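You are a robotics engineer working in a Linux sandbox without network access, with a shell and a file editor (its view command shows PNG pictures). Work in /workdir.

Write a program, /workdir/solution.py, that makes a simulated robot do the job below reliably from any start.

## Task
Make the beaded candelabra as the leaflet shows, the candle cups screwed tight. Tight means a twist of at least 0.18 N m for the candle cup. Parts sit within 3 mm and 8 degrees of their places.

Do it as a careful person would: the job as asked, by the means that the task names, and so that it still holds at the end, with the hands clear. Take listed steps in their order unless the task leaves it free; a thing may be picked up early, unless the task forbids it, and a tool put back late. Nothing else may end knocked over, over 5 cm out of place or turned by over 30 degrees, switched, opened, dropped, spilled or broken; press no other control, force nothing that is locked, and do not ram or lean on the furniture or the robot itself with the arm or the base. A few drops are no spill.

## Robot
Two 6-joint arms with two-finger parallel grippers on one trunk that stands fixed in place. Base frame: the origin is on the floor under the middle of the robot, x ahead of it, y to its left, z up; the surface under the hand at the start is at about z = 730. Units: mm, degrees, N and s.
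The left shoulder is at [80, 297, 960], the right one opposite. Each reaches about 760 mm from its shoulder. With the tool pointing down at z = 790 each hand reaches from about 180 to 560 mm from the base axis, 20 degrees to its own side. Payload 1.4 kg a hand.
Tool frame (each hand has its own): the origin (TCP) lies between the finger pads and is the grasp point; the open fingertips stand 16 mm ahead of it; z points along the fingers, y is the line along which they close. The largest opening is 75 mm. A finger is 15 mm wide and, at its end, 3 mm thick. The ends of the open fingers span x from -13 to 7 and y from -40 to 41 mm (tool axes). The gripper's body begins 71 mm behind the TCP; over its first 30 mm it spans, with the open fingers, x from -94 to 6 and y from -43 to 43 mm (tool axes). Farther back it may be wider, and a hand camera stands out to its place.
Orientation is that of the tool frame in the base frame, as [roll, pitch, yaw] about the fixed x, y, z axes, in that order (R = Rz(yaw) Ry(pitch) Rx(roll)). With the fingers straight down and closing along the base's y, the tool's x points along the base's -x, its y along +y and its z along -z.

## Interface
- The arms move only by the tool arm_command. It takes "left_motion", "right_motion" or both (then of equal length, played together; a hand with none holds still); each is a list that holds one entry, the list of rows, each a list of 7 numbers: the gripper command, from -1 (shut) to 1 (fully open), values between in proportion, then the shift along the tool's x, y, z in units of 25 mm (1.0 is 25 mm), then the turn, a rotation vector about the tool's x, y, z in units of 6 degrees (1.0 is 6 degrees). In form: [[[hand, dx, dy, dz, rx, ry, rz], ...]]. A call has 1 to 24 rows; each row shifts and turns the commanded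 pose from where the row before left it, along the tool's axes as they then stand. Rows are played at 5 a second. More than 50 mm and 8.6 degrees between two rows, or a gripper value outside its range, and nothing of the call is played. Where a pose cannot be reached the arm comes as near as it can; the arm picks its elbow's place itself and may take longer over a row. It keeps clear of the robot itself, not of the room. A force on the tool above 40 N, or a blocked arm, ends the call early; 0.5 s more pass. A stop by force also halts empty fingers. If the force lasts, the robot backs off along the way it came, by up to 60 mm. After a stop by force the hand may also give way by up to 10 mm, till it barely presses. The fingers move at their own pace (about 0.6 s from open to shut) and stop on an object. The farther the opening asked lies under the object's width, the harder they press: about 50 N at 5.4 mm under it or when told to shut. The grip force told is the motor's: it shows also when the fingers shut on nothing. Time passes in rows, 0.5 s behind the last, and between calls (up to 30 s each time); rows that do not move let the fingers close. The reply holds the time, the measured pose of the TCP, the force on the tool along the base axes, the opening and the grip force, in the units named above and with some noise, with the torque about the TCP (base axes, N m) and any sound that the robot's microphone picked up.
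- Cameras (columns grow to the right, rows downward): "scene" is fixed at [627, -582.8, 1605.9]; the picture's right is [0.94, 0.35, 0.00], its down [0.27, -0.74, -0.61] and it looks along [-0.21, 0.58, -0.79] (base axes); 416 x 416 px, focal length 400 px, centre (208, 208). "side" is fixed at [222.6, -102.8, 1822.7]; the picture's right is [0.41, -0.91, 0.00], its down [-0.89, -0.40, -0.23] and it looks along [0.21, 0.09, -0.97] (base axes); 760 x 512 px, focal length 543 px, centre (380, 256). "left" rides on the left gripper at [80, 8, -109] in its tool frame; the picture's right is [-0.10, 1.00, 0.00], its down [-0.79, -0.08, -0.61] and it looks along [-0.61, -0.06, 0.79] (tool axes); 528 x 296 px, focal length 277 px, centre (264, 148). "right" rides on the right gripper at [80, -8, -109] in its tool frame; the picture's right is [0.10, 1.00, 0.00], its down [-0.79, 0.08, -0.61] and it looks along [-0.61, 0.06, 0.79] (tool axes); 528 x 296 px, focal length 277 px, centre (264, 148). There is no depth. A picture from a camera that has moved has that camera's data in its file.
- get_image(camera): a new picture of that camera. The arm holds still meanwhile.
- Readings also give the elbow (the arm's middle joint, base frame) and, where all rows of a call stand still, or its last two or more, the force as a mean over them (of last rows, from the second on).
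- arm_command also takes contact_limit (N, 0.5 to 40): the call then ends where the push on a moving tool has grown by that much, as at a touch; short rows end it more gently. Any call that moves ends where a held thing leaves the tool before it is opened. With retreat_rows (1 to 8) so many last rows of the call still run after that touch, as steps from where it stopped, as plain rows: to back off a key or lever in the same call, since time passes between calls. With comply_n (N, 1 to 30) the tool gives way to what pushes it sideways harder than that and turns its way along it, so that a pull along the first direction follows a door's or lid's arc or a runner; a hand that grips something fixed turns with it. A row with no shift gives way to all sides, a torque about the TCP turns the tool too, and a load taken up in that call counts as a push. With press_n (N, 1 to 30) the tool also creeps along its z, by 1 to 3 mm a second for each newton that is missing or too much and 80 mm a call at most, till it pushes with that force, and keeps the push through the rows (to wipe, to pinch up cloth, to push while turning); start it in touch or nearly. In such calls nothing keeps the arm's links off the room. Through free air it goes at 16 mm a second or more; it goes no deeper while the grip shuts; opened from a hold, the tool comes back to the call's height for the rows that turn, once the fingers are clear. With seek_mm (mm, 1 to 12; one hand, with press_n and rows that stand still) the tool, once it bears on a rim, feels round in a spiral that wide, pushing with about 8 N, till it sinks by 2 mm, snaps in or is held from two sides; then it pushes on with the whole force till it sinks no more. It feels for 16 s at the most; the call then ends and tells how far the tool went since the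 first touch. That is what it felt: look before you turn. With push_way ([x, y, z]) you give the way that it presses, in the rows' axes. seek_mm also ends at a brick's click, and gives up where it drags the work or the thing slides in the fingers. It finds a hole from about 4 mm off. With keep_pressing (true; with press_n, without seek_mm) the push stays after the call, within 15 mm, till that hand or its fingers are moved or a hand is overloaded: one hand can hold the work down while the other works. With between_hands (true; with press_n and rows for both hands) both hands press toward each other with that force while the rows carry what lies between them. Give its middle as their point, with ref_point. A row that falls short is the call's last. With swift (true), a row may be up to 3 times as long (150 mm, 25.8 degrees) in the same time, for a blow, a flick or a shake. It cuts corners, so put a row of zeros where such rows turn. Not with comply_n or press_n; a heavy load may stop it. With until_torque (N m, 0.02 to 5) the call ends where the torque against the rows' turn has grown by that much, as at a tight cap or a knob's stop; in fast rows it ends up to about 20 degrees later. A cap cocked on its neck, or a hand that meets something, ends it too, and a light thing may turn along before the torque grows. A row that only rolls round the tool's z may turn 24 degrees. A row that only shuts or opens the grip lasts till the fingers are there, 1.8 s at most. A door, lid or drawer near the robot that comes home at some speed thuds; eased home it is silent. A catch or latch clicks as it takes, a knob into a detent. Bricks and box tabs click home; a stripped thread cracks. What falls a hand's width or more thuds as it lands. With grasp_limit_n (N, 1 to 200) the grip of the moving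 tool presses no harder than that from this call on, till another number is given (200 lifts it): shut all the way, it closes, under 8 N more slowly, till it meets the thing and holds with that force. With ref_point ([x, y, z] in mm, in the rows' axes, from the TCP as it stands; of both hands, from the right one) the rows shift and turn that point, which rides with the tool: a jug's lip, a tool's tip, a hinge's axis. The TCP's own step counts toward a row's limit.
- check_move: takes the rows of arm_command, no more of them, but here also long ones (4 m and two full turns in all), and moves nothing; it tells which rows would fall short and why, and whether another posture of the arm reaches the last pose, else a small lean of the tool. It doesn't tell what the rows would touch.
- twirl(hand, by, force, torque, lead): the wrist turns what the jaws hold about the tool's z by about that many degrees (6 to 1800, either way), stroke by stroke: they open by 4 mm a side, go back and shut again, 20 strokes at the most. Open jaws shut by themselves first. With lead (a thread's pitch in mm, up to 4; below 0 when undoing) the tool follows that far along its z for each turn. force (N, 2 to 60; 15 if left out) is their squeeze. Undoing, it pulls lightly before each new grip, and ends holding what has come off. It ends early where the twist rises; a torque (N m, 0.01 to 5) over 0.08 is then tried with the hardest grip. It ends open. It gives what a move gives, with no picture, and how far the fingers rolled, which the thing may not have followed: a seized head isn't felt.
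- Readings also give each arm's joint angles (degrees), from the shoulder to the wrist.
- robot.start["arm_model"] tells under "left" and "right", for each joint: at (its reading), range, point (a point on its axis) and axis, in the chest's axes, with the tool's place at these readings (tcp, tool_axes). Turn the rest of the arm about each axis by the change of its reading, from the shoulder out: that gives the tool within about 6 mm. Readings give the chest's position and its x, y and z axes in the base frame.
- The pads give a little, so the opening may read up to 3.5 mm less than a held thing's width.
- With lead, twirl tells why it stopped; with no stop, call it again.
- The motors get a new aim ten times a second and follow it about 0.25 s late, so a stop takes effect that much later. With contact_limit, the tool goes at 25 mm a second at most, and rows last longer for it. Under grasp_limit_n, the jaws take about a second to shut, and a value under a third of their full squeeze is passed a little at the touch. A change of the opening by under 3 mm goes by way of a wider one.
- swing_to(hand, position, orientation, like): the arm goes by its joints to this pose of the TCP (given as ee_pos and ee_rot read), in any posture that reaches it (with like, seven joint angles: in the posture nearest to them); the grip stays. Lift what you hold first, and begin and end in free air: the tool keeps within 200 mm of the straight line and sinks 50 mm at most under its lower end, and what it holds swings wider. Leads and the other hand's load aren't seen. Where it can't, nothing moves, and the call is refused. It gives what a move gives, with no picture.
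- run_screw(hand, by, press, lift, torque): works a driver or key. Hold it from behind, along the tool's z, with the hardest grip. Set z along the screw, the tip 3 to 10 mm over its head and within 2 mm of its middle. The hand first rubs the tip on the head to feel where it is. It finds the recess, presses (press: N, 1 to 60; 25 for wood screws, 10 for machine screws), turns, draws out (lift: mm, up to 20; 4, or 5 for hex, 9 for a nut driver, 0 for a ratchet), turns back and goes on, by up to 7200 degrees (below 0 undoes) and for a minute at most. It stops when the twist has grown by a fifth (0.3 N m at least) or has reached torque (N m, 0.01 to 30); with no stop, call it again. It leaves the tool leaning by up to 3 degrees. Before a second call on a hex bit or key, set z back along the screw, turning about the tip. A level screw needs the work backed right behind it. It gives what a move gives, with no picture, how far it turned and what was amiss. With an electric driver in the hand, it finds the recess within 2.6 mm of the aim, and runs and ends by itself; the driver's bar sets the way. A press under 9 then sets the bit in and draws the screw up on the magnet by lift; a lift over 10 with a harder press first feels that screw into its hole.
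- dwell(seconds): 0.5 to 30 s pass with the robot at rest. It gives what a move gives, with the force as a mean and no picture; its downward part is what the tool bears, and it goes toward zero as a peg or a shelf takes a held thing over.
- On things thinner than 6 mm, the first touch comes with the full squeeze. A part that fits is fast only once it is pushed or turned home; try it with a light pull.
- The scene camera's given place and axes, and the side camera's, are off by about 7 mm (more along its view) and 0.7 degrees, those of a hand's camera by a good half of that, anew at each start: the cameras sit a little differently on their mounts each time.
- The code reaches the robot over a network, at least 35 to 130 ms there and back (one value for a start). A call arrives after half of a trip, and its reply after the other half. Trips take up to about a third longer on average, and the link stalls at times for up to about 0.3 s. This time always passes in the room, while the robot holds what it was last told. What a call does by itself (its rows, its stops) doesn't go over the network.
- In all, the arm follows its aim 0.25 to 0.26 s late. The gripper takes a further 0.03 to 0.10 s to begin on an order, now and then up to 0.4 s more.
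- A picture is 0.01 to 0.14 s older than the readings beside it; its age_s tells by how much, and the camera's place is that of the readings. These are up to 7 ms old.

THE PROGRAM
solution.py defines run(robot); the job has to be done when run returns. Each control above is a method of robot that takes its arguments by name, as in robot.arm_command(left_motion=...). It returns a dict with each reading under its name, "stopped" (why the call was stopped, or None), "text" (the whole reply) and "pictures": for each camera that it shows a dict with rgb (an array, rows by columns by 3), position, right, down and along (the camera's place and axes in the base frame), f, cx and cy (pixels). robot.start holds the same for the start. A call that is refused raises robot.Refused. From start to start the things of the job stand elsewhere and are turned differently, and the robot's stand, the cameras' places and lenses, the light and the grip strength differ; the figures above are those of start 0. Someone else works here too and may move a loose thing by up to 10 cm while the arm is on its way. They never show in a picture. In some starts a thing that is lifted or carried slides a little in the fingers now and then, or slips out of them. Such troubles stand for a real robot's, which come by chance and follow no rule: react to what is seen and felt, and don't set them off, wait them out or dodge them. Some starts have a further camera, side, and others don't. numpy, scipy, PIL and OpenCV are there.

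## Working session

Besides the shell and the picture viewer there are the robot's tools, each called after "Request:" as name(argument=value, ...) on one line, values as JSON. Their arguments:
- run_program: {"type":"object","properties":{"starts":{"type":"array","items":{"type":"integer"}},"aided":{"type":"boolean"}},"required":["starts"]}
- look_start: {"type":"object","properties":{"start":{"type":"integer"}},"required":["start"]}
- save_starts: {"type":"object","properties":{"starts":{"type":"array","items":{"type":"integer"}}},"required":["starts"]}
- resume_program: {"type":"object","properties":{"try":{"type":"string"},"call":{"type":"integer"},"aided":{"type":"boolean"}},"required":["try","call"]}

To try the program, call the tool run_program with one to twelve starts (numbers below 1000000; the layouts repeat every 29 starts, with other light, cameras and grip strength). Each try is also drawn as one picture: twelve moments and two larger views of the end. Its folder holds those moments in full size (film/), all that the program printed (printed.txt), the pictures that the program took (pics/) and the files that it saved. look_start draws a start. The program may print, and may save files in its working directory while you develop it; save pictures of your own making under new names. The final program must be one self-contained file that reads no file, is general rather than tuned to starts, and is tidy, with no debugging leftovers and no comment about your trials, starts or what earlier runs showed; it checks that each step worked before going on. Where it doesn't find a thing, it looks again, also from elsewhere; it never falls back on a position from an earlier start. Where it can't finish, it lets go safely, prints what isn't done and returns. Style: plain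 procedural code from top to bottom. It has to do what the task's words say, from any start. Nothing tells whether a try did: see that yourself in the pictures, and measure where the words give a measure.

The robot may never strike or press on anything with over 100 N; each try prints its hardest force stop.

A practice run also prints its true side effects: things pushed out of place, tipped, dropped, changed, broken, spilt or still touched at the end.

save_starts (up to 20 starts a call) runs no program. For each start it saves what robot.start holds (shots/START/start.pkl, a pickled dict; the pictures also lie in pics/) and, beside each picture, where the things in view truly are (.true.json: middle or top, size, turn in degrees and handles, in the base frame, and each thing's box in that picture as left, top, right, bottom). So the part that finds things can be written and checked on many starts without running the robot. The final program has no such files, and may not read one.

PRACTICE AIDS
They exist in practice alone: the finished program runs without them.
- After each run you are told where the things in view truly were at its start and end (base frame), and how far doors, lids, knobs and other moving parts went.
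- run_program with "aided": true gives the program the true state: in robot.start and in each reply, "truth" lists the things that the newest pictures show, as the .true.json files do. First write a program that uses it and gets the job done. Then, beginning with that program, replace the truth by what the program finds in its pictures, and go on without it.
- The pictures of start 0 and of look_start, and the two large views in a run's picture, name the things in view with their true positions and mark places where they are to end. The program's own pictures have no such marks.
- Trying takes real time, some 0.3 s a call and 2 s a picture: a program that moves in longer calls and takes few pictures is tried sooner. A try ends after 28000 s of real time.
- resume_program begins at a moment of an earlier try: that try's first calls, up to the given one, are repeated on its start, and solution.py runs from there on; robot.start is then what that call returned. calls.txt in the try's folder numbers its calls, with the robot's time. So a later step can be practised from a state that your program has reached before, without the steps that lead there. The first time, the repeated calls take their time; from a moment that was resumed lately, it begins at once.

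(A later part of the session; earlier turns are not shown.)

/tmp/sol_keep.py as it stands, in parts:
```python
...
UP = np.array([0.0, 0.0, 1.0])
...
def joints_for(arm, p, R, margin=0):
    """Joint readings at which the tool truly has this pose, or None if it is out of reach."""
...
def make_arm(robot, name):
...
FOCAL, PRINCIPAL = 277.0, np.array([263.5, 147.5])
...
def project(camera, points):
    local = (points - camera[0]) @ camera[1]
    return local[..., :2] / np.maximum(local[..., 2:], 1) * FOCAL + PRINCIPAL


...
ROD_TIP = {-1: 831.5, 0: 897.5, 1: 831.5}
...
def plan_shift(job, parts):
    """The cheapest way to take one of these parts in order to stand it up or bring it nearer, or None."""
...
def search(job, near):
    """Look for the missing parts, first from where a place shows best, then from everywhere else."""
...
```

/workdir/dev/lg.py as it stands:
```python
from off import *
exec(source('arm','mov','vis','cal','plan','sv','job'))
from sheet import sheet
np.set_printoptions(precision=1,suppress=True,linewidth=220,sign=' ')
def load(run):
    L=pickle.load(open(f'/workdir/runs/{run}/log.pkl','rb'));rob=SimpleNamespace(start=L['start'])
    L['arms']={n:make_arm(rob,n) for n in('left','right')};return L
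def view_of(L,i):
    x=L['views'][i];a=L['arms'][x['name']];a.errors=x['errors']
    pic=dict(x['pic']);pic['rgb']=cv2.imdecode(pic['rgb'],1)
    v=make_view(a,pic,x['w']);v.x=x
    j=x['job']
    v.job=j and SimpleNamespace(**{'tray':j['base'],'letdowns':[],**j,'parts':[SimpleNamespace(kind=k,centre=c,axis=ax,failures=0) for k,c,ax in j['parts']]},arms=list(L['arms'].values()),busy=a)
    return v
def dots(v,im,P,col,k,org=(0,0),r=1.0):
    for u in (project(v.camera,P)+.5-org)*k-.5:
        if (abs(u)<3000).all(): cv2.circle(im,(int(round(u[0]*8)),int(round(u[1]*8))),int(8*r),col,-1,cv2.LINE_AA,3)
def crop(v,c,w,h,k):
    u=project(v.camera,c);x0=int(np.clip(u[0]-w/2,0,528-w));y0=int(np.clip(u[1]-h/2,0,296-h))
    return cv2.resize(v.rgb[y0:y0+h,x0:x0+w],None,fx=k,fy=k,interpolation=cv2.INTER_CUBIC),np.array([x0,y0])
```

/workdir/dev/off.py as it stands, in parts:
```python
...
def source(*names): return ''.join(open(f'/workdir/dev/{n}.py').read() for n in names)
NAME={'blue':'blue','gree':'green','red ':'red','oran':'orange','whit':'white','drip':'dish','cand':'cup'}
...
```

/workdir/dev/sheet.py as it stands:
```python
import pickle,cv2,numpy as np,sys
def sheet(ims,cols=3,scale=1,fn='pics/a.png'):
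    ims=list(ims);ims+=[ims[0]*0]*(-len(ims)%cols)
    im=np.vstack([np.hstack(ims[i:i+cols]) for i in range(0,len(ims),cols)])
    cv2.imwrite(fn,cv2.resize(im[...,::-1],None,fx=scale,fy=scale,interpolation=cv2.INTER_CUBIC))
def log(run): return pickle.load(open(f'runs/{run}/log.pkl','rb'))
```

```bash
cd /workdir; cat > dev/t6.py <<'E'
from off import *
import glob
exec(source('arm','mov','vis','cal','plan','sv','job'))
np.set_printoptions(precision=0,suppress=True,linewidth=200)
from multiprocessing import Pool
B=pickle.load(open('dev/bases.pkl','rb'))
if not os.path.exists('dev/errs.pkl'):
    E=[];LF={}
    for f in sorted(glob.glob('runs/01[2-5]_start*/log.pkl')):
        L=pickle.load(open(f,'rb'))
        try:
            V=[x for x in L['views'] if x['job']]
            e=[[x for x in V if x['name']==n][-1]['errors'] for n in('left','right')];E.append(e);LF[int(f.split('start')[1].split('/')[0])%29]=V[-1]['job']['leaflet']
        except Exception as x: print(f,x)
    pickle.dump((E,LF),open('dev/errs.pkl','wb'))
E,LF=pickle.load(open('dev/errs.pkl','rb'))
def one(s):
    st,T=common.load(s);rob=SimpleNamespace(start=st);A=[make_arm(rob,n) for n in('left','right')]
    base=np.array([*B[s],0.]);P=[(NAME[x['name'][:4]],np.array(x['centre'])) for x in T]
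    job=SimpleNamespace(arms=A,busy=None,failed_poses=[],base=base,tray=base,leaflet=LF.get(s,np.array([175,-190,160])),stacks={r:[] for r in ROD_TIP},parts=[SimpleNamespace(kind=k,centre=c,axis=UP,failures=0) for k,c in P])
    o=[]
    for p in job.parts:
        r=min(np.hypot(*(p.centre-a.shoulder)[:2]) for a in A)
        if r>615:
            res=[]
            for e in E[:12]:
                for a,x in zip(A,e): a.errors=x
                w=plan_shift(job,[p]);res.append('--' if w is None else f'{w.tilt}^{w.lift:g}e{joints_for(w.arm,*w.pose)[2]:.0f}')
            o.append(f'{s} {p.kind} {p.centre} r{r:.0f} '+' '.join(res))
    return o
print(len(E),np.array([[e[0][3],e[1][3]] for e in E[:12]]).T)
for r in Pool(2).map(one,range(29)):
    for x in r: print(x)
E
time python3 dev/t6.py
```

```text
runs/013_start1/log.pkl list index out of range
runs/013_start11/log.pkl list index out of range
runs/013_start15/log.pkl list index out of range
runs/013_start16/log.pkl list index out of range
runs/013_start18/log.pkl list index out of range
runs/013_start21/log.pkl list index out of range
runs/013_start27/log.pkl list index out of range
runs/013_start3/log.pkl list index out of range
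runs/013_start31/log.pkl list index out of range
runs/013_start36/log.pkl list index out of range
runs/015_start55/log.pkl list index out of range
28 [[ 1. -2. -1. -1. -3. -1. -3. -0.  5.  3.  3. -2.]
 [-4.  2. -4. -4.  3. -2. -0.  3.  2.  4. -0.  1.]]
0 orange [621. -12. 751.] r631 38^0e27 38^0e52 38^0e34 38^0e32 38^0e55 38^0e43 38^0e48 38^0e55 38^0e53 38^0e57 38^0e45 38^0e51
0 orange [715. 338. 742.] r656 47^0e54 47^0e44 47^0e47 47^0e47 47^0e39 47^0e48 47^0e41 47^0e50 47^0e61 47^0e59 47^0e59 47^0e45
0 dish [632.  59. 744.] r621 38^0e59 38^0e50 38^0e53 38^0e53 38^0e45 38^0e54 38^0e50 38^0e54 38^0e65 38^0e62 38^0e62 38^0e51
0 dish [ 729. -256.  735.] r670 50^0e32 47^0e49 47^0e24 50^0e33 47^0e53 47^0e39 47^0e44 47^0e53 47^0e51 47^0e56 47^0e44 47^0e49
1 green [645. -96. 752.] r620 38^0e34 38^0e55 38^0e39 38^0e38 38^0e59 38^0e47 38^0e52 38^0e58 38^0e56 38^0e61 38^0e49 38^0e55
1 red [646. -10. 749.] r654 47^2e54 43^0e40 47^2e48 47^2e48 43^0e45 43^0e24 43^0e34 43^0e45 43^0e41 43^0e47 43^0e28 43^0e39
2 orange [632. -48. 751.] r625 43^0e36 43^0e56 43^0e40 43^0e38 43^0e59 43^0e48 43^0e52 43^0e59 43^0e57 43^0e61 43^0e51 43^0e55
3 white [ 702. -277.  736.] r642 43^0e41 38^0e46 43^0e43 43^0e41 38^0e50 38^0e35 38^0e41 38^0e49 38^0e48 38^0e53 38^0e40 38^0e45
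3 orange [624.  -8. 751.] r635 43^0e48 43^0e35 43^0e40 43^0e40 43^0e24 43^0e41 43^0e34 43^0e41 43^0e55 43^0e51 43^0e51 43^0e37
3 orange [ 794. -199.  742.] r741 -- -- -- -- -- -- -- -- -- -- -- --
4 cup [650. -85. 757.] r628 38^0e25 38^0e52 38^0e32 38^0e31 38^0e55 38^0e43 38^0e48 38^0e55 38^0e53 38^0e57 38^0e45 38^0e51
5 white [743. 210. 736.] r689 53^0e44 53^0e27 53^0e33 53^0e33 56^0e30 53^0e35 56^0e34 53^0e38 53^0e53 53^0e50 53^0e49 53^0e29
6 white [636.  44. 745.] r630 38^0e53 38^0e43 38^0e47 38^0e47 38^0e37 38^0e48 38^0e43 38^0e47 38^0e60 38^0e57 38^0e56 38^0e45
6 orange [698. 381. 742.] r643 43^0e55 43^0e46 43^0e48 43^0e48 43^0e41 43^0e49 43^0e42 43^0e52 43^0e62 43^0e60 43^0e60 43^0e46
6 dish [754. 298. 735.] r694 50^0e37 -- -- -- -- 50^0e23 -- 50^0e29 50^0e48 50^0e44 50^0e44 --
6 blue [ 730. -281.  740.] r670 50^0e33 47^0e48 50^0e36 50^0e34 47^0e52 47^0e37 47^0e43 47^0e51 47^0e50 47^0e54 47^0e43 47^0e47
6 cup [649. -35. 757.] r646 43^0e32 43^0e54 43^0e37 43^0e35 43^0e57 43^0e46 43^0e50 43^0e57 43^0e55 43^0e59 43^0e47 43^0e53
8 orange [700. 204. 742.] r647 43^0e53 43^0e42 43^0e46 43^0e45 43^0e36 43^0e47 43^0e40 43^0e48 43^0e60 43^0e57 43^0e57 43^0e43
8 dish [682. 292. 735.] r622 38^0e58 38^0e49 38^0e52 38^0e52 38^0e45 38^0e53 38^0e47 38^0e54 38^0e65 38^0e62 38^0e62 38^0e50
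8 blue [644. -83. 749.] r623 38^0e31 38^0e53 38^0e36 38^0e34 38^0e57 38^0e45 38^0e50 38^0e57 38^0e54 38^0e59 38^0e47 38^0e53
8 dish [619.  21. 744.] r625 38^0e55 38^0e45 38^0e49 38^0e49 38^0e39 38^0e50 38^0e46 38^0e49 38^0e61 38^0e58 38^0e57 38^0e47
10 white [638.  33. 745.] r637 38^0e44 38^0e30 38^0e36 38^0e36 38^0e27 38^0e37 38^0e30 38^0e36 38^0e52 38^0e48 38^0e48 38^0e32
10 orange [ 736. -308.  742.] r676 53^0e33 50^0e48 50^0e27 50^0e22 50^0e52 50^0e38 50^0e43 50^0e51 50^0e51 50^0e55 50^0e44 50^0e48
11 dish [740. 293. 735.] r680 47^0e38 50^2e35 47^0e27 47^0e26 50^2e26 47^0e24 50^2e30 47^0e30 47^0e48 47^0e45 47^0e44 50^2e36
12 green [645.  24. 752.] r647 38^5e40 47^0e46 47^5e27 47^5e25 47^0e50 47^0e35 47^0e42 47^0e50 47^0e47 47^0e52 47^0e37 47^0e45
12 white [698. 371. 736.] r642 38^0e45 38^0e31 38^0e35 38^0e35 43^0e45 38^0e37 38^0e23 38^0e40 38^0e53 38^0e51 38^0e51 38^0e32
12 dish [ 723. -273.  735.] r664 47^0e32 47^0e54 47^0e36 47^0e34 47^0e58 47^0e46 47^0e50 47^0e57 47^0e56 47^0e60 47^0e50 47^0e54
13 cup [646. -21. 757.] r649 43^0e28 43^0e52 43^0e34 43^0e32 43^0e56 43^0e44 43^0e48 43^0e56 43^0e53 43^0e58 43^0e46 43^0e51
14 blue [623.  42. 749.] r619 38^0e58 38^0e50 38^0e53 38^0e53 38^0e45 38^0e54 38^0e49 38^0e53 38^0e64 38^0e61 38^0e61 38^0e51
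15 orange [620. -11. 751.] r630 38^0e28 38^0e52 38^0e34 38^0e33 38^0e56 38^0e44 38^0e48 38^0e56 38^0e53 38^0e58 38^0e45 38^0e51
15 cup [ 726. -152.  748.] r682 53^0e28 50^0e46 53^0e33 53^0e31 50^0e51 50^0e35 50^0e41 50^0e50 50^0e48 50^0e53 50^0e40 50^0e46
16 blue [643.  34. 749.] r641 38^2e45 38^2e30 38^2e36 38^2e36 47^2e51 38^2e37 38^2e30 38^2e37 38^2e52 38^2e49 38^2e48 38^2e33
16 white [ 738. -247.  736.] r680 56^0e27 47^0e39 50^5e23 56^0e29 47^0e45 47^0e21 47^0e33 47^0e44 47^0e42 47^0e48 47^0e31 47^0e39
16 orange [765. 302. 742.] r705 53^8e37 56^8e28 56^8e34 56^8e33 -- 53^8e21 -- 53^8e28 53^8e47 53^8e44 53^8e43 56^8e30
16 blue [706. 336. 740.] r647 43^0e53 43^0e43 43^0e46 43^0e46 43^0e37 43^0e47 43^0e39 43^0e49 43^0e60 43^0e58 43^0e58 43^0e43
17 blue [687. 347. 740.] r629 38^0e53 38^0e42 38^0e45 38^0e45 38^0e37 38^0e46 38^0e39 38^0e49 38^0e60 38^0e58 38^0e57 38^0e43
17 dish [665. 160. 744.] r621 38^0e58 38^0e49 38^0e52 38^0e52 38^0e44 38^0e53 38^0e48 38^0e54 38^0e65 38^0e62 38^0e62 38^0e50
17 dish [675.  96. 744.] r648 43^0e52 43^0e41 43^0e45 43^0e45 43^0e35 43^0e46 43^0e40 43^0e47 43^0e59 43^0e56 43^0e56 43^0e43
17 cup [676. -41. 757.] r668 50^0e23 47^0e47 50^0e31 50^0e28 47^0e51 47^0e36 47^0e42 47^0e51 47^0e48 47^0e53 47^0e39 47^0e46
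18 dish [624. -34. 744.] r624 38^0e39 38^0e58 38^0e43 38^0e42 38^0e61 38^0e50 38^0e54 38^0e61 38^0e59 38^0e63 38^0e52 38^0e57
19 blue [617.  15. 749.] r626 43^0e38 43^0e57 43^0e42 43^0e40 43^0e60 43^0e49 43^0e53 43^0e60 43^0e58 43^0e62 43^0e51 43^0e56
20 blue [641.  22. 749.] r644 43^0e53 43^0e43 43^0e47 43^0e47 43^0e36 43^0e48 43^0e43 43^0e47 43^0e59 43^0e56 43^0e56 43^0e44
20 dish [ 711. -401.  735.] r659 47^0e39 43^0e47 47^0e41 47^0e39 43^0e52 43^0e38 43^0e43 43^0e51 43^0e50 43^0e54 43^0e44 43^0e47
21 blue [687. -32. 749.] r682 56^0e24 47^2e39 56^0e31 56^0e29 47^2e44 53^2e33 47^2e33 47^2e44 47^2e41 47^2e47 47^2e27 47^2e38
21 green [ 691. -322.  743.] r631 38^8e27 38^8e52 38^8e32 38^8e29 38^8e56 38^8e43 38^8e48 38^8e55 38^8e54 38^8e58 38^8e48 38^8e52
21 white [668.  24. 745.] r668 47^0e50 47^0e39 47^0e44 47^0e43 47^0e31 47^0e44 47^0e39 47^0e44 47^0e57 47^0e54 47^0e54 47^0e41
21 dish [677. 367. 735.] r621 38^0e59 38^0e50 38^0e53 38^0e53 38^0e46 38^0e54 38^0e48 38^0e56 38^0e65 38^0e63 38^0e63 38^0e51
22 orange [735. 337. 742.] r676 47^0e42 47^0e22 47^0e29 47^0e29 50^0e31 47^0e31 50^0e33 47^0e36 47^0e51 47^0e48 47^0e48 47^0e24
23 orange [635.   5. 751.] r646 43^0e53 43^0e43 43^0e47 43^0e47 43^0e37 43^0e48 43^0e43 43^0e47 43^0e59 43^0e56 43^0e56 43^0e45
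24 dish [635. -27. 744.] r637 43^0e45 38^0e49 38^0e28 38^0e26 38^0e53 38^0e40 38^0e45 38^0e53 38^0e50 38^0e55 38^0e42 38^0e48
24 cup [ 722. -229.  748.] r666 47^0e22 47^0e51 47^0e29 47^0e26 47^0e55 47^0e42 47^0e46 47^0e54 47^0e53 47^0e57 47^0e46 47^0e50
25 white [644.  22. 745.] r647 38^0e40 43^0e38 38^0e30 38^0e30 43^0e43 38^0e31 43^0e32 38^0e31 38^0e49 38^0e45 38^0e45 38^0e25
25 orange [ 689. -257.  742.] r630 38^0e27 38^0e52 38^0e32 38^0e29 38^0e56 38^0e43 38^0e48 38^0e55 38^0e54 38^0e58 38^0e47 38^0e52
26 orange [692. 507. 742.] r665 47^0e50 47^0e39 47^0e42 47^0e42 47^0e34 47^0e43 47^0e34 47^0e47 47^0e57 47^0e56 47^0e55 47^0e40
26 dish [676. 239. 744.] r619 38^0e60 38^0e51 38^0e54 38^0e54 38^0e47 38^0e55 38^0e49 38^0e56 38^0e66 38^0e64 38^0e64 38^0e52
26 red [660. -37. 749.] r655 47^0e39 43^0e49 43^0e26 43^0e23 43^0e53 43^0e39 43^0e45 43^0e53 43^0e50 43^0e55 43^0e42 43^0e48
26 dish [680. 389. 744.] r626 38^0e56 38^0e46 38^0e49 38^0e48 38^0e42 38^0e50 38^0e43 38^0e52 38^0e62 38^0e60 38^0e60 38^0e47
27 white [642.  38. 745.] r638 43^0e56 43^0e47 43^0e51 43^0e50 43^0e41 43^0e51 43^0e47 43^0e50 43^0e62 43^0e59 43^0e59 43^0e48
27 red [ 698. -323.  740.] r638 43^0e42 38^0e47 43^0e44 43^0e43 38^0e51 38^0e37 38^0e42 38^0e50 38^0e50 38^0e54 38^0e42 38^0e47
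27 blue [707. 257. 740.] r648 43^0e52 43^0e41 43^0e45 43^0e45 43^0e35 43^0e46 43^0e39 43^0e48 43^0e60 43^0e57 43^0e57 43^0e42
28 red [637.  -9. 749.] r646 43^0e34 43^0e55 43^0e39 43^0e37 43^0e58 43^0e47 43^0e51 43^0e58 43^0e56 43^0e60 43^0e48 43^0e54
real	3m13.406s
user	5m48.956s
sys	0m0.619s
```

```bash
cd /workdir; grep -n -m1 "calibrated" runs/015_start50/out.txt; awk '/PLAN green/{f=1} f{print; n++} n>16{exit}' runs/015_start50/out.txt | cut -c1-220
```

```text
1:  59.0 #56 calibrated True (array([580.8,  -3.6,   0.3]), array([ 168., -189.,  228.]), {}, [('orange', 0.94), ('orange', 0.93), ('white', 0.82)])
  59.0 #56 PLAN green () right [ 691.  -320.9  742. ] h-2 t38 lift 8 cost 9.1 onto None
  69.2 #58  look v26 1.00 moved [ 3.1 -0.  -2.4] axis [ 0.  0.  1.] err [ 3.   2.  -3.4] tilt 0
  73.6 #62  close v27 True [ 2.4  0.2  2.7] err [ 3.1  2.  -3.6] tilt 0 elbow 47
  76.3 #64  take [10.3 -0.  12.1] w 25.6
  76.3 #65  held v28 1.00 [ 13.1   0.3   9.8] lean [ 2.1 -0.6] err [ 2.7  2.2 -2.1] tilt 3
  76.3 #65 PUT (array([ 333.1,    3. ,  759.1]), 48, array([ 0.,  0.,  1.]))
  78.2 #66 TEXT ['heard: thud']
  78.2 #66   stop travel<put_down stopped in row 5 (right hand): the held thing left the tool; the commanded pose is now the meas p [ 659.5 -319.8  922.2] F [3.0, -0.1, 0.7] w 0.0
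 140.7 #123 SEARCHED [ 659.5 -319.8  739. ] {} [('green', array([ 492.7, -456.4,  743.2]), array([ 0.,  0.,  1.]), 0.98)]
 140.7 #123 PLAN 0 () None
 140.7 #123 PLAN blue (1,) left [ 473.5  164.   749.6] h-18 t32 lift 0 cost 0.2 onto -23
 147.3 #126  look v55 1.07 moved [ 0.2 -0.1 -0.8] axis [ 0.  0.  1.] err [-0.4  1.  -0.3] tilt 0
 150.7 #129  close v56 True [ 0.7 -0.6  0.2] err [-0.1  0.1 -0.6] tilt 0 elbow 113
 152.9 #131  take [ 2.1 -0.   8.3] w 25.1
 155.7 #134  held v57 1.01 [ 2.4 -0.1  8.4] lean [-0.1  0.6] err [ 0.2 -1.9 -2.7] tilt 0
 155.7 #134  rod 0.60 [-0.7 -3.  -2.4] hl [ 0.6 -3.1 -2.4]
 161.9 #138  FEEL blue True [  0.8   0.6 -12.8] F [0.2, -0.3, 0.7]
```

```bash
cd /workdir; grep -n -m1 "calibrated" runs/015_start29/out.txt; awk '/PLAN dish.*(729|728|727|726|730)\./{f=1} f{print; n++} n>10{exit}' runs/015_start29/out.txt | cut -c1-220
```

```text
1:  55.9 #56 calibrated True (array([ 531.9,   43.9,    0. ]), array([ 171., -171.,  246.]), {}, [('red', 0.95), ('white', 0.93), ('white', 0.85)])
 409.0 #327 PLAN dish (-1,) right [ 729.8 -257.8  734.9] h16 t50 lift 0 cost 1.9 onto 29
 415.1 #330  look v80 0.98 moved [-5.1 -0.4 -3.2] axis [ 0.  0.  1.] err [-4.3 -2.2 -3.2] tilt 0
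 418.5 #333  close v81 True [-0.1  0.5  1.4] err [-5.3 -2.2 -2.1] tilt 0 elbow 36
 422.4 #336  take None
 422.4 #336 PLAN dish (-1,) right [ 723.7 -258.2  732.9] h28 t50 lift 0 cost 4.2 onto 29
 422.4 #336 PLAN dish () right [ 723.7 -258.2  732.9] h28 t50 lift 0 cost 4.2 onto None
 424.1 #338  look v82 0.78 moved [ 41.1   5.9   1. ] axis [ 0.  0.  1.] err [-10.3  -4.3  -1.2] tilt 0
 424.1 #338  take None
 424.1 #338 PLAN dish (-1,) left [ 631.7   58.1  743.8] h-59 t38 lift 0 cost 5.0 onto -11
 424.1 #338 PLAN dish () left [ 631.7   58.1  743.8] h-53 t38 lift 0 cost 3.1 onto None
 431.4 #341  look v83 1.10 moved [ 0.4  1.4 -0.3] axis [ 0.  0.  1.] err [ 0.1  0.5 -0.4] tilt 0
```

```bash
cd /workdir; cat > dev/w24.py <<'E'
import glob,re,sys,numpy as np,collections
D=collections.defaultdict(list)
for f in sorted(sum((glob.glob(f'/workdir/runs/{r}_start*/out.txt') for r in sys.argv[1:]),[])):
    L=open(f).read().split('\n');kind=None
    for i,l in enumerate(L):
        m=re.search(r'PLAN (\w+) \(.*?\) (left|right) .* t(-?\d+) lift ([\d.]+)',l)
        if m: kind=m[1];t=m[3];lift=m[4]
        m=re.search(r' take \[(.*)\] w ([\d.]+)',l)
        if m:
            c=np.array(m[1].split(),float);h=next((x for x in L[i+1:i+5] if ' held v' in x),'');mm=re.search(r'held v\d+ ([\d.]+) \[(.*?)\]',h)
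            lost=any('left the tool' in x for x in L[i+1:i+6])
            D[kind].append((float(m[2]),f.split('/')[3],t,lift,c,mm and np.array(mm[2].split(),float),lost))
for k,v in D.items():
    v.sort(key=lambda x:x[0]);w=np.array([x[0] for x in v]);print(k,len(v),np.percentile(w,[0,5,25,50,75,100]),'lost',[(x[0],x[1][4:]) for x in v if x[-1]])
    for x in v[:3]: print('   ',*x)
E
python3 dev/w24.py 012 014 015
```

```text
blue 90 [24.8 25.1 25.2 25.5 26.  26.2] lost []
    24.8 015_start51 38 0 [ 2.2 -0.   7.5] [-0.9 -0.   5.6] False
    25.1 012_start5 32 0 [ 2.6 -0.   7.7] [1.7 0.  7.5] False
    25.1 014_start40 32 0 [ 2.5 -0.   7.3] [1.8 0.1 7.3] False
green 38 [25.6   30.87  31.025 31.6   32.175 32.3  ] lost [(25.6, 'start50')]
    25.6 015_start50 38 8 [10.3 -0.  12.1] [13.1  0.3  9.8] True
    30.7 014_start50 38 8 [ 7.  -0.  14.1] [ 6.7  0.5 13.6] False
    30.9 014_start43 32 0 [2.1 0.  7. ] [2.9 0.2 7.6] False
white 72 [23.1   23.2   23.5   24.    24.125 24.5  ] lost []
    23.1 015_start43 32 0 [ 2.8  0.  12.8] [ 1.7  0.1 14. ] False
    23.2 012_start5 53 0 [ 2.2 -0.  12.4] [ 2.4  0.7 13.5] False
    23.2 014_start41 38 0 [ 0.3 -0.  11.7] [-0.7  1.  11.6] False
cup 58 [ 0.  25.7 25.9 26.3 26.5 26.7] lost [(0.0, 'start53')]
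    0.0 015_start53 38 0 [ 6.   0.  11.1] None True
    25.6 014_start42 38 0 [ 7.4  0.  12.4] [ 8.1  0.1 11.8] False
    25.7 014_start46 47 0 [ 5.7  0.  10.3] [ 5.5  0.2 12.9] False
orange 70 [19.5   19.545 19.8   20.1   20.175 20.7  ] lost []
    19.5 014_start47 32 0 [4.  0.  9.6] [ 3.  -0.2  8.7] False
    19.5 014_start55 43 0 [3.3 0.  8.1] [1.4 0.7 8.7] False
    19.5 015_start29 43 0 [ 4.2 -0.   8.6] [ 4.1 -0.2 10.4] False
red 45 [25.2 25.3 25.5 26.2 26.4 26.5] lost []
    25.2 015_start51 43 0 [2.2 0.  8.9] [2.5 0.1 8.6] False
    25.3 012_start17 32 0 [ 2.2 -0.   8.1] [1.8 0.2 9.2] False
    25.3 012_start5 32 0 [ 1.9 -0.   8. ] [ 2.8 -0.   7.4] False
dish 63 [ 0.  42.1 42.2 42.9 43.2 43.8] lost [(43.2, 'start44')]
    0.0 015_start35 32 0 [ 1.6 -0.  12.8] None False
    42.0 014_start41 43 0 [ 3.1 -0.  13.8] [ 3.2 -0.6 15.2] False
    42.0 014_start46 43 0 [ 2.7  0.  14.1] [ 1.8  0.4 15.5] False
```

```bash
cd /workdir; cat > dev/w25.py <<'E'
from lg import *
import glob
# list views in which a loose bead truly lies tilted
for f in sorted(glob.glob('runs/01[2-5]_start*/log.pkl')):
    L=pickle.load(open(f,'rb'));o={}
    for i,x in enumerate(L['views']):
        for t in x['truth'] or []:
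            k=NAME.get(t['name'][:4])
            if k and t['tilt']>15 and t['centre'][2]<765 and x['who'].startswith(('search','look_closely')): o.setdefault((k,t['tilt'],tuple(t['centre'])),[]).append(i)
    for k,v in o.items(): print(f.split('/')[1],k,v[:12])
print(t)
E
python3 dev/w25.py | cut -c1-200
```

```text
012_start5 ('orange', 90, (373.0, 191.0, 740.0)) [26, 29, 32, 35, 38, 42, 47, 48, 51, 54, 57]
014_start44 ('green', 19, (589.0, -221.0, 746.0)) [26]
014_start44 ('green', 19, (590.0, -221.0, 746.0)) [29, 32, 33]
014_start47 ('orange', 90, (561.0, 372.0, 740.0)) [26, 29, 32, 35, 38, 42, 45, 46, 49, 52, 56]
014_start47 ('orange', 180, (334.0, -5.0, 742.0)) [59]
015_start30 ('blue', 23, (382.0, 180.0, 743.0)) [26, 30, 34, 38, 42, 46, 50, 54, 58, 62, 66]
015_start30 ('blue', 22, (382.0, 180.0, 743.0)) [71, 72]
015_start34 ('orange', 90, (373.0, 191.0, 740.0)) [26, 30, 34, 38, 42, 46, 50, 51, 55, 59, 63]
015_start35 ('red', 27, (382.0, -162.0, 742.0)) [26, 30]
015_start35 ('red', 26, (382.0, -162.0, 742.0)) [34, 38, 43, 47, 52, 56, 60, 64, 68, 69]
015_start44 ('green', 19, (589.0, -221.0, 746.0)) [26]
015_start44 ('green', 19, (590.0, -221.0, 746.0)) [30, 34, 35]
015_start44 ('dish', 30, (473.0, -5.0, 754.0)) [88, 89, 90, 91, 92, 96]
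015_start50 ('green', 77, (489.0, -456.0, 746.0)) [29, 30, 31, 32, 33, 34, 35, 36, 37, 38, 39, 40]
015_start50 ('green', 77, (338.0, 3.0, 746.0)) [75, 87]
015_start50 ('green', 77, (333.0, -3.0, 746.0)) [99]
015_start50 ('green', 77, (336.0, 0.0, 746.0)) [111]
015_start50 ('green', 77, (335.0, 0.0, 746.0)) [123, 124, 125, 126, 127, 128, 129]
015_start50 ('green', 77, (335.0, -5.0, 746.0)) [141]
015_start50 ('green', 77, (335.0, -3.0, 746.0)) [153]
015_start50 ('green', 77, (336.0, -5.0, 746.0)) [165]
015_start50 ('green', 103, (657.0, -13.0, 755.0)) [175, 176, 177, 178]
{'name': 'candle cup', 'centre': [402.0, -21.0, 748.0], 'size': [28.0, 27.0, 36.0], 'yaw': -93.0, 'tilt': 0, 'foot_top_z': [730.0, 766.0]}
```

```bash
cd /workdir; cat > dev/w26.py <<'E'
from lg import *
L=load('015_start50');ims=[]
def add(L,i,kind,near):
    v=view_of(L,i);T=[t for t in v.x['truth'] if NAME.get(t['name'][:4])==kind];t=min(T,key=lambda t:np.linalg.norm(np.array(t['centre'][:2])-near))
    c=np.array(t['centre']);u=project(v.camera,c)
    if (abs(u-PRINCIPAL)>PRINCIPAL).any(): return
    im,org=crop(v,c,90,90,2.5);im=im[::-1,::-1].copy();cv2.putText(im,f"{i} {t['tilt']} {v.x['who'][:8]}",(3,14),0,.5,(255,0,255),1);ims.append(im)
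for i in range(29,55): add(L,i,'green',[489,-456])
for i in (75,76,77,87,88,89,99,100,101,111): add(L,i,'green',[338,3])
for i in (26,27): add(L,i,'green',[691,-321])
for i in (55,56): add(L,i,'blue',[473,164])
print(len(ims));sheet(ims[:24],6,1)
E
python3 dev/w26.py; cat dev/sheet.py
```

```text
21
import pickle,cv2,numpy as np,sys
def sheet(ims,cols=3,scale=1,fn='pics/a.png'):
    ims=list(ims);ims+=[ims[0]*0]*(-len(ims)%cols)
    im=np.vstack([np.hstack(ims[i:i+cols]) for i in range(0,len(ims),cols)])
    cv2.imwrite(fn,cv2.resize(im[...,::-1],None,fx=scale,fy=scale,interpolation=cv2.INTER_CUBIC))
def log(run): return pickle.load(open(f'runs/{run}/log.pkl','rb'))
```

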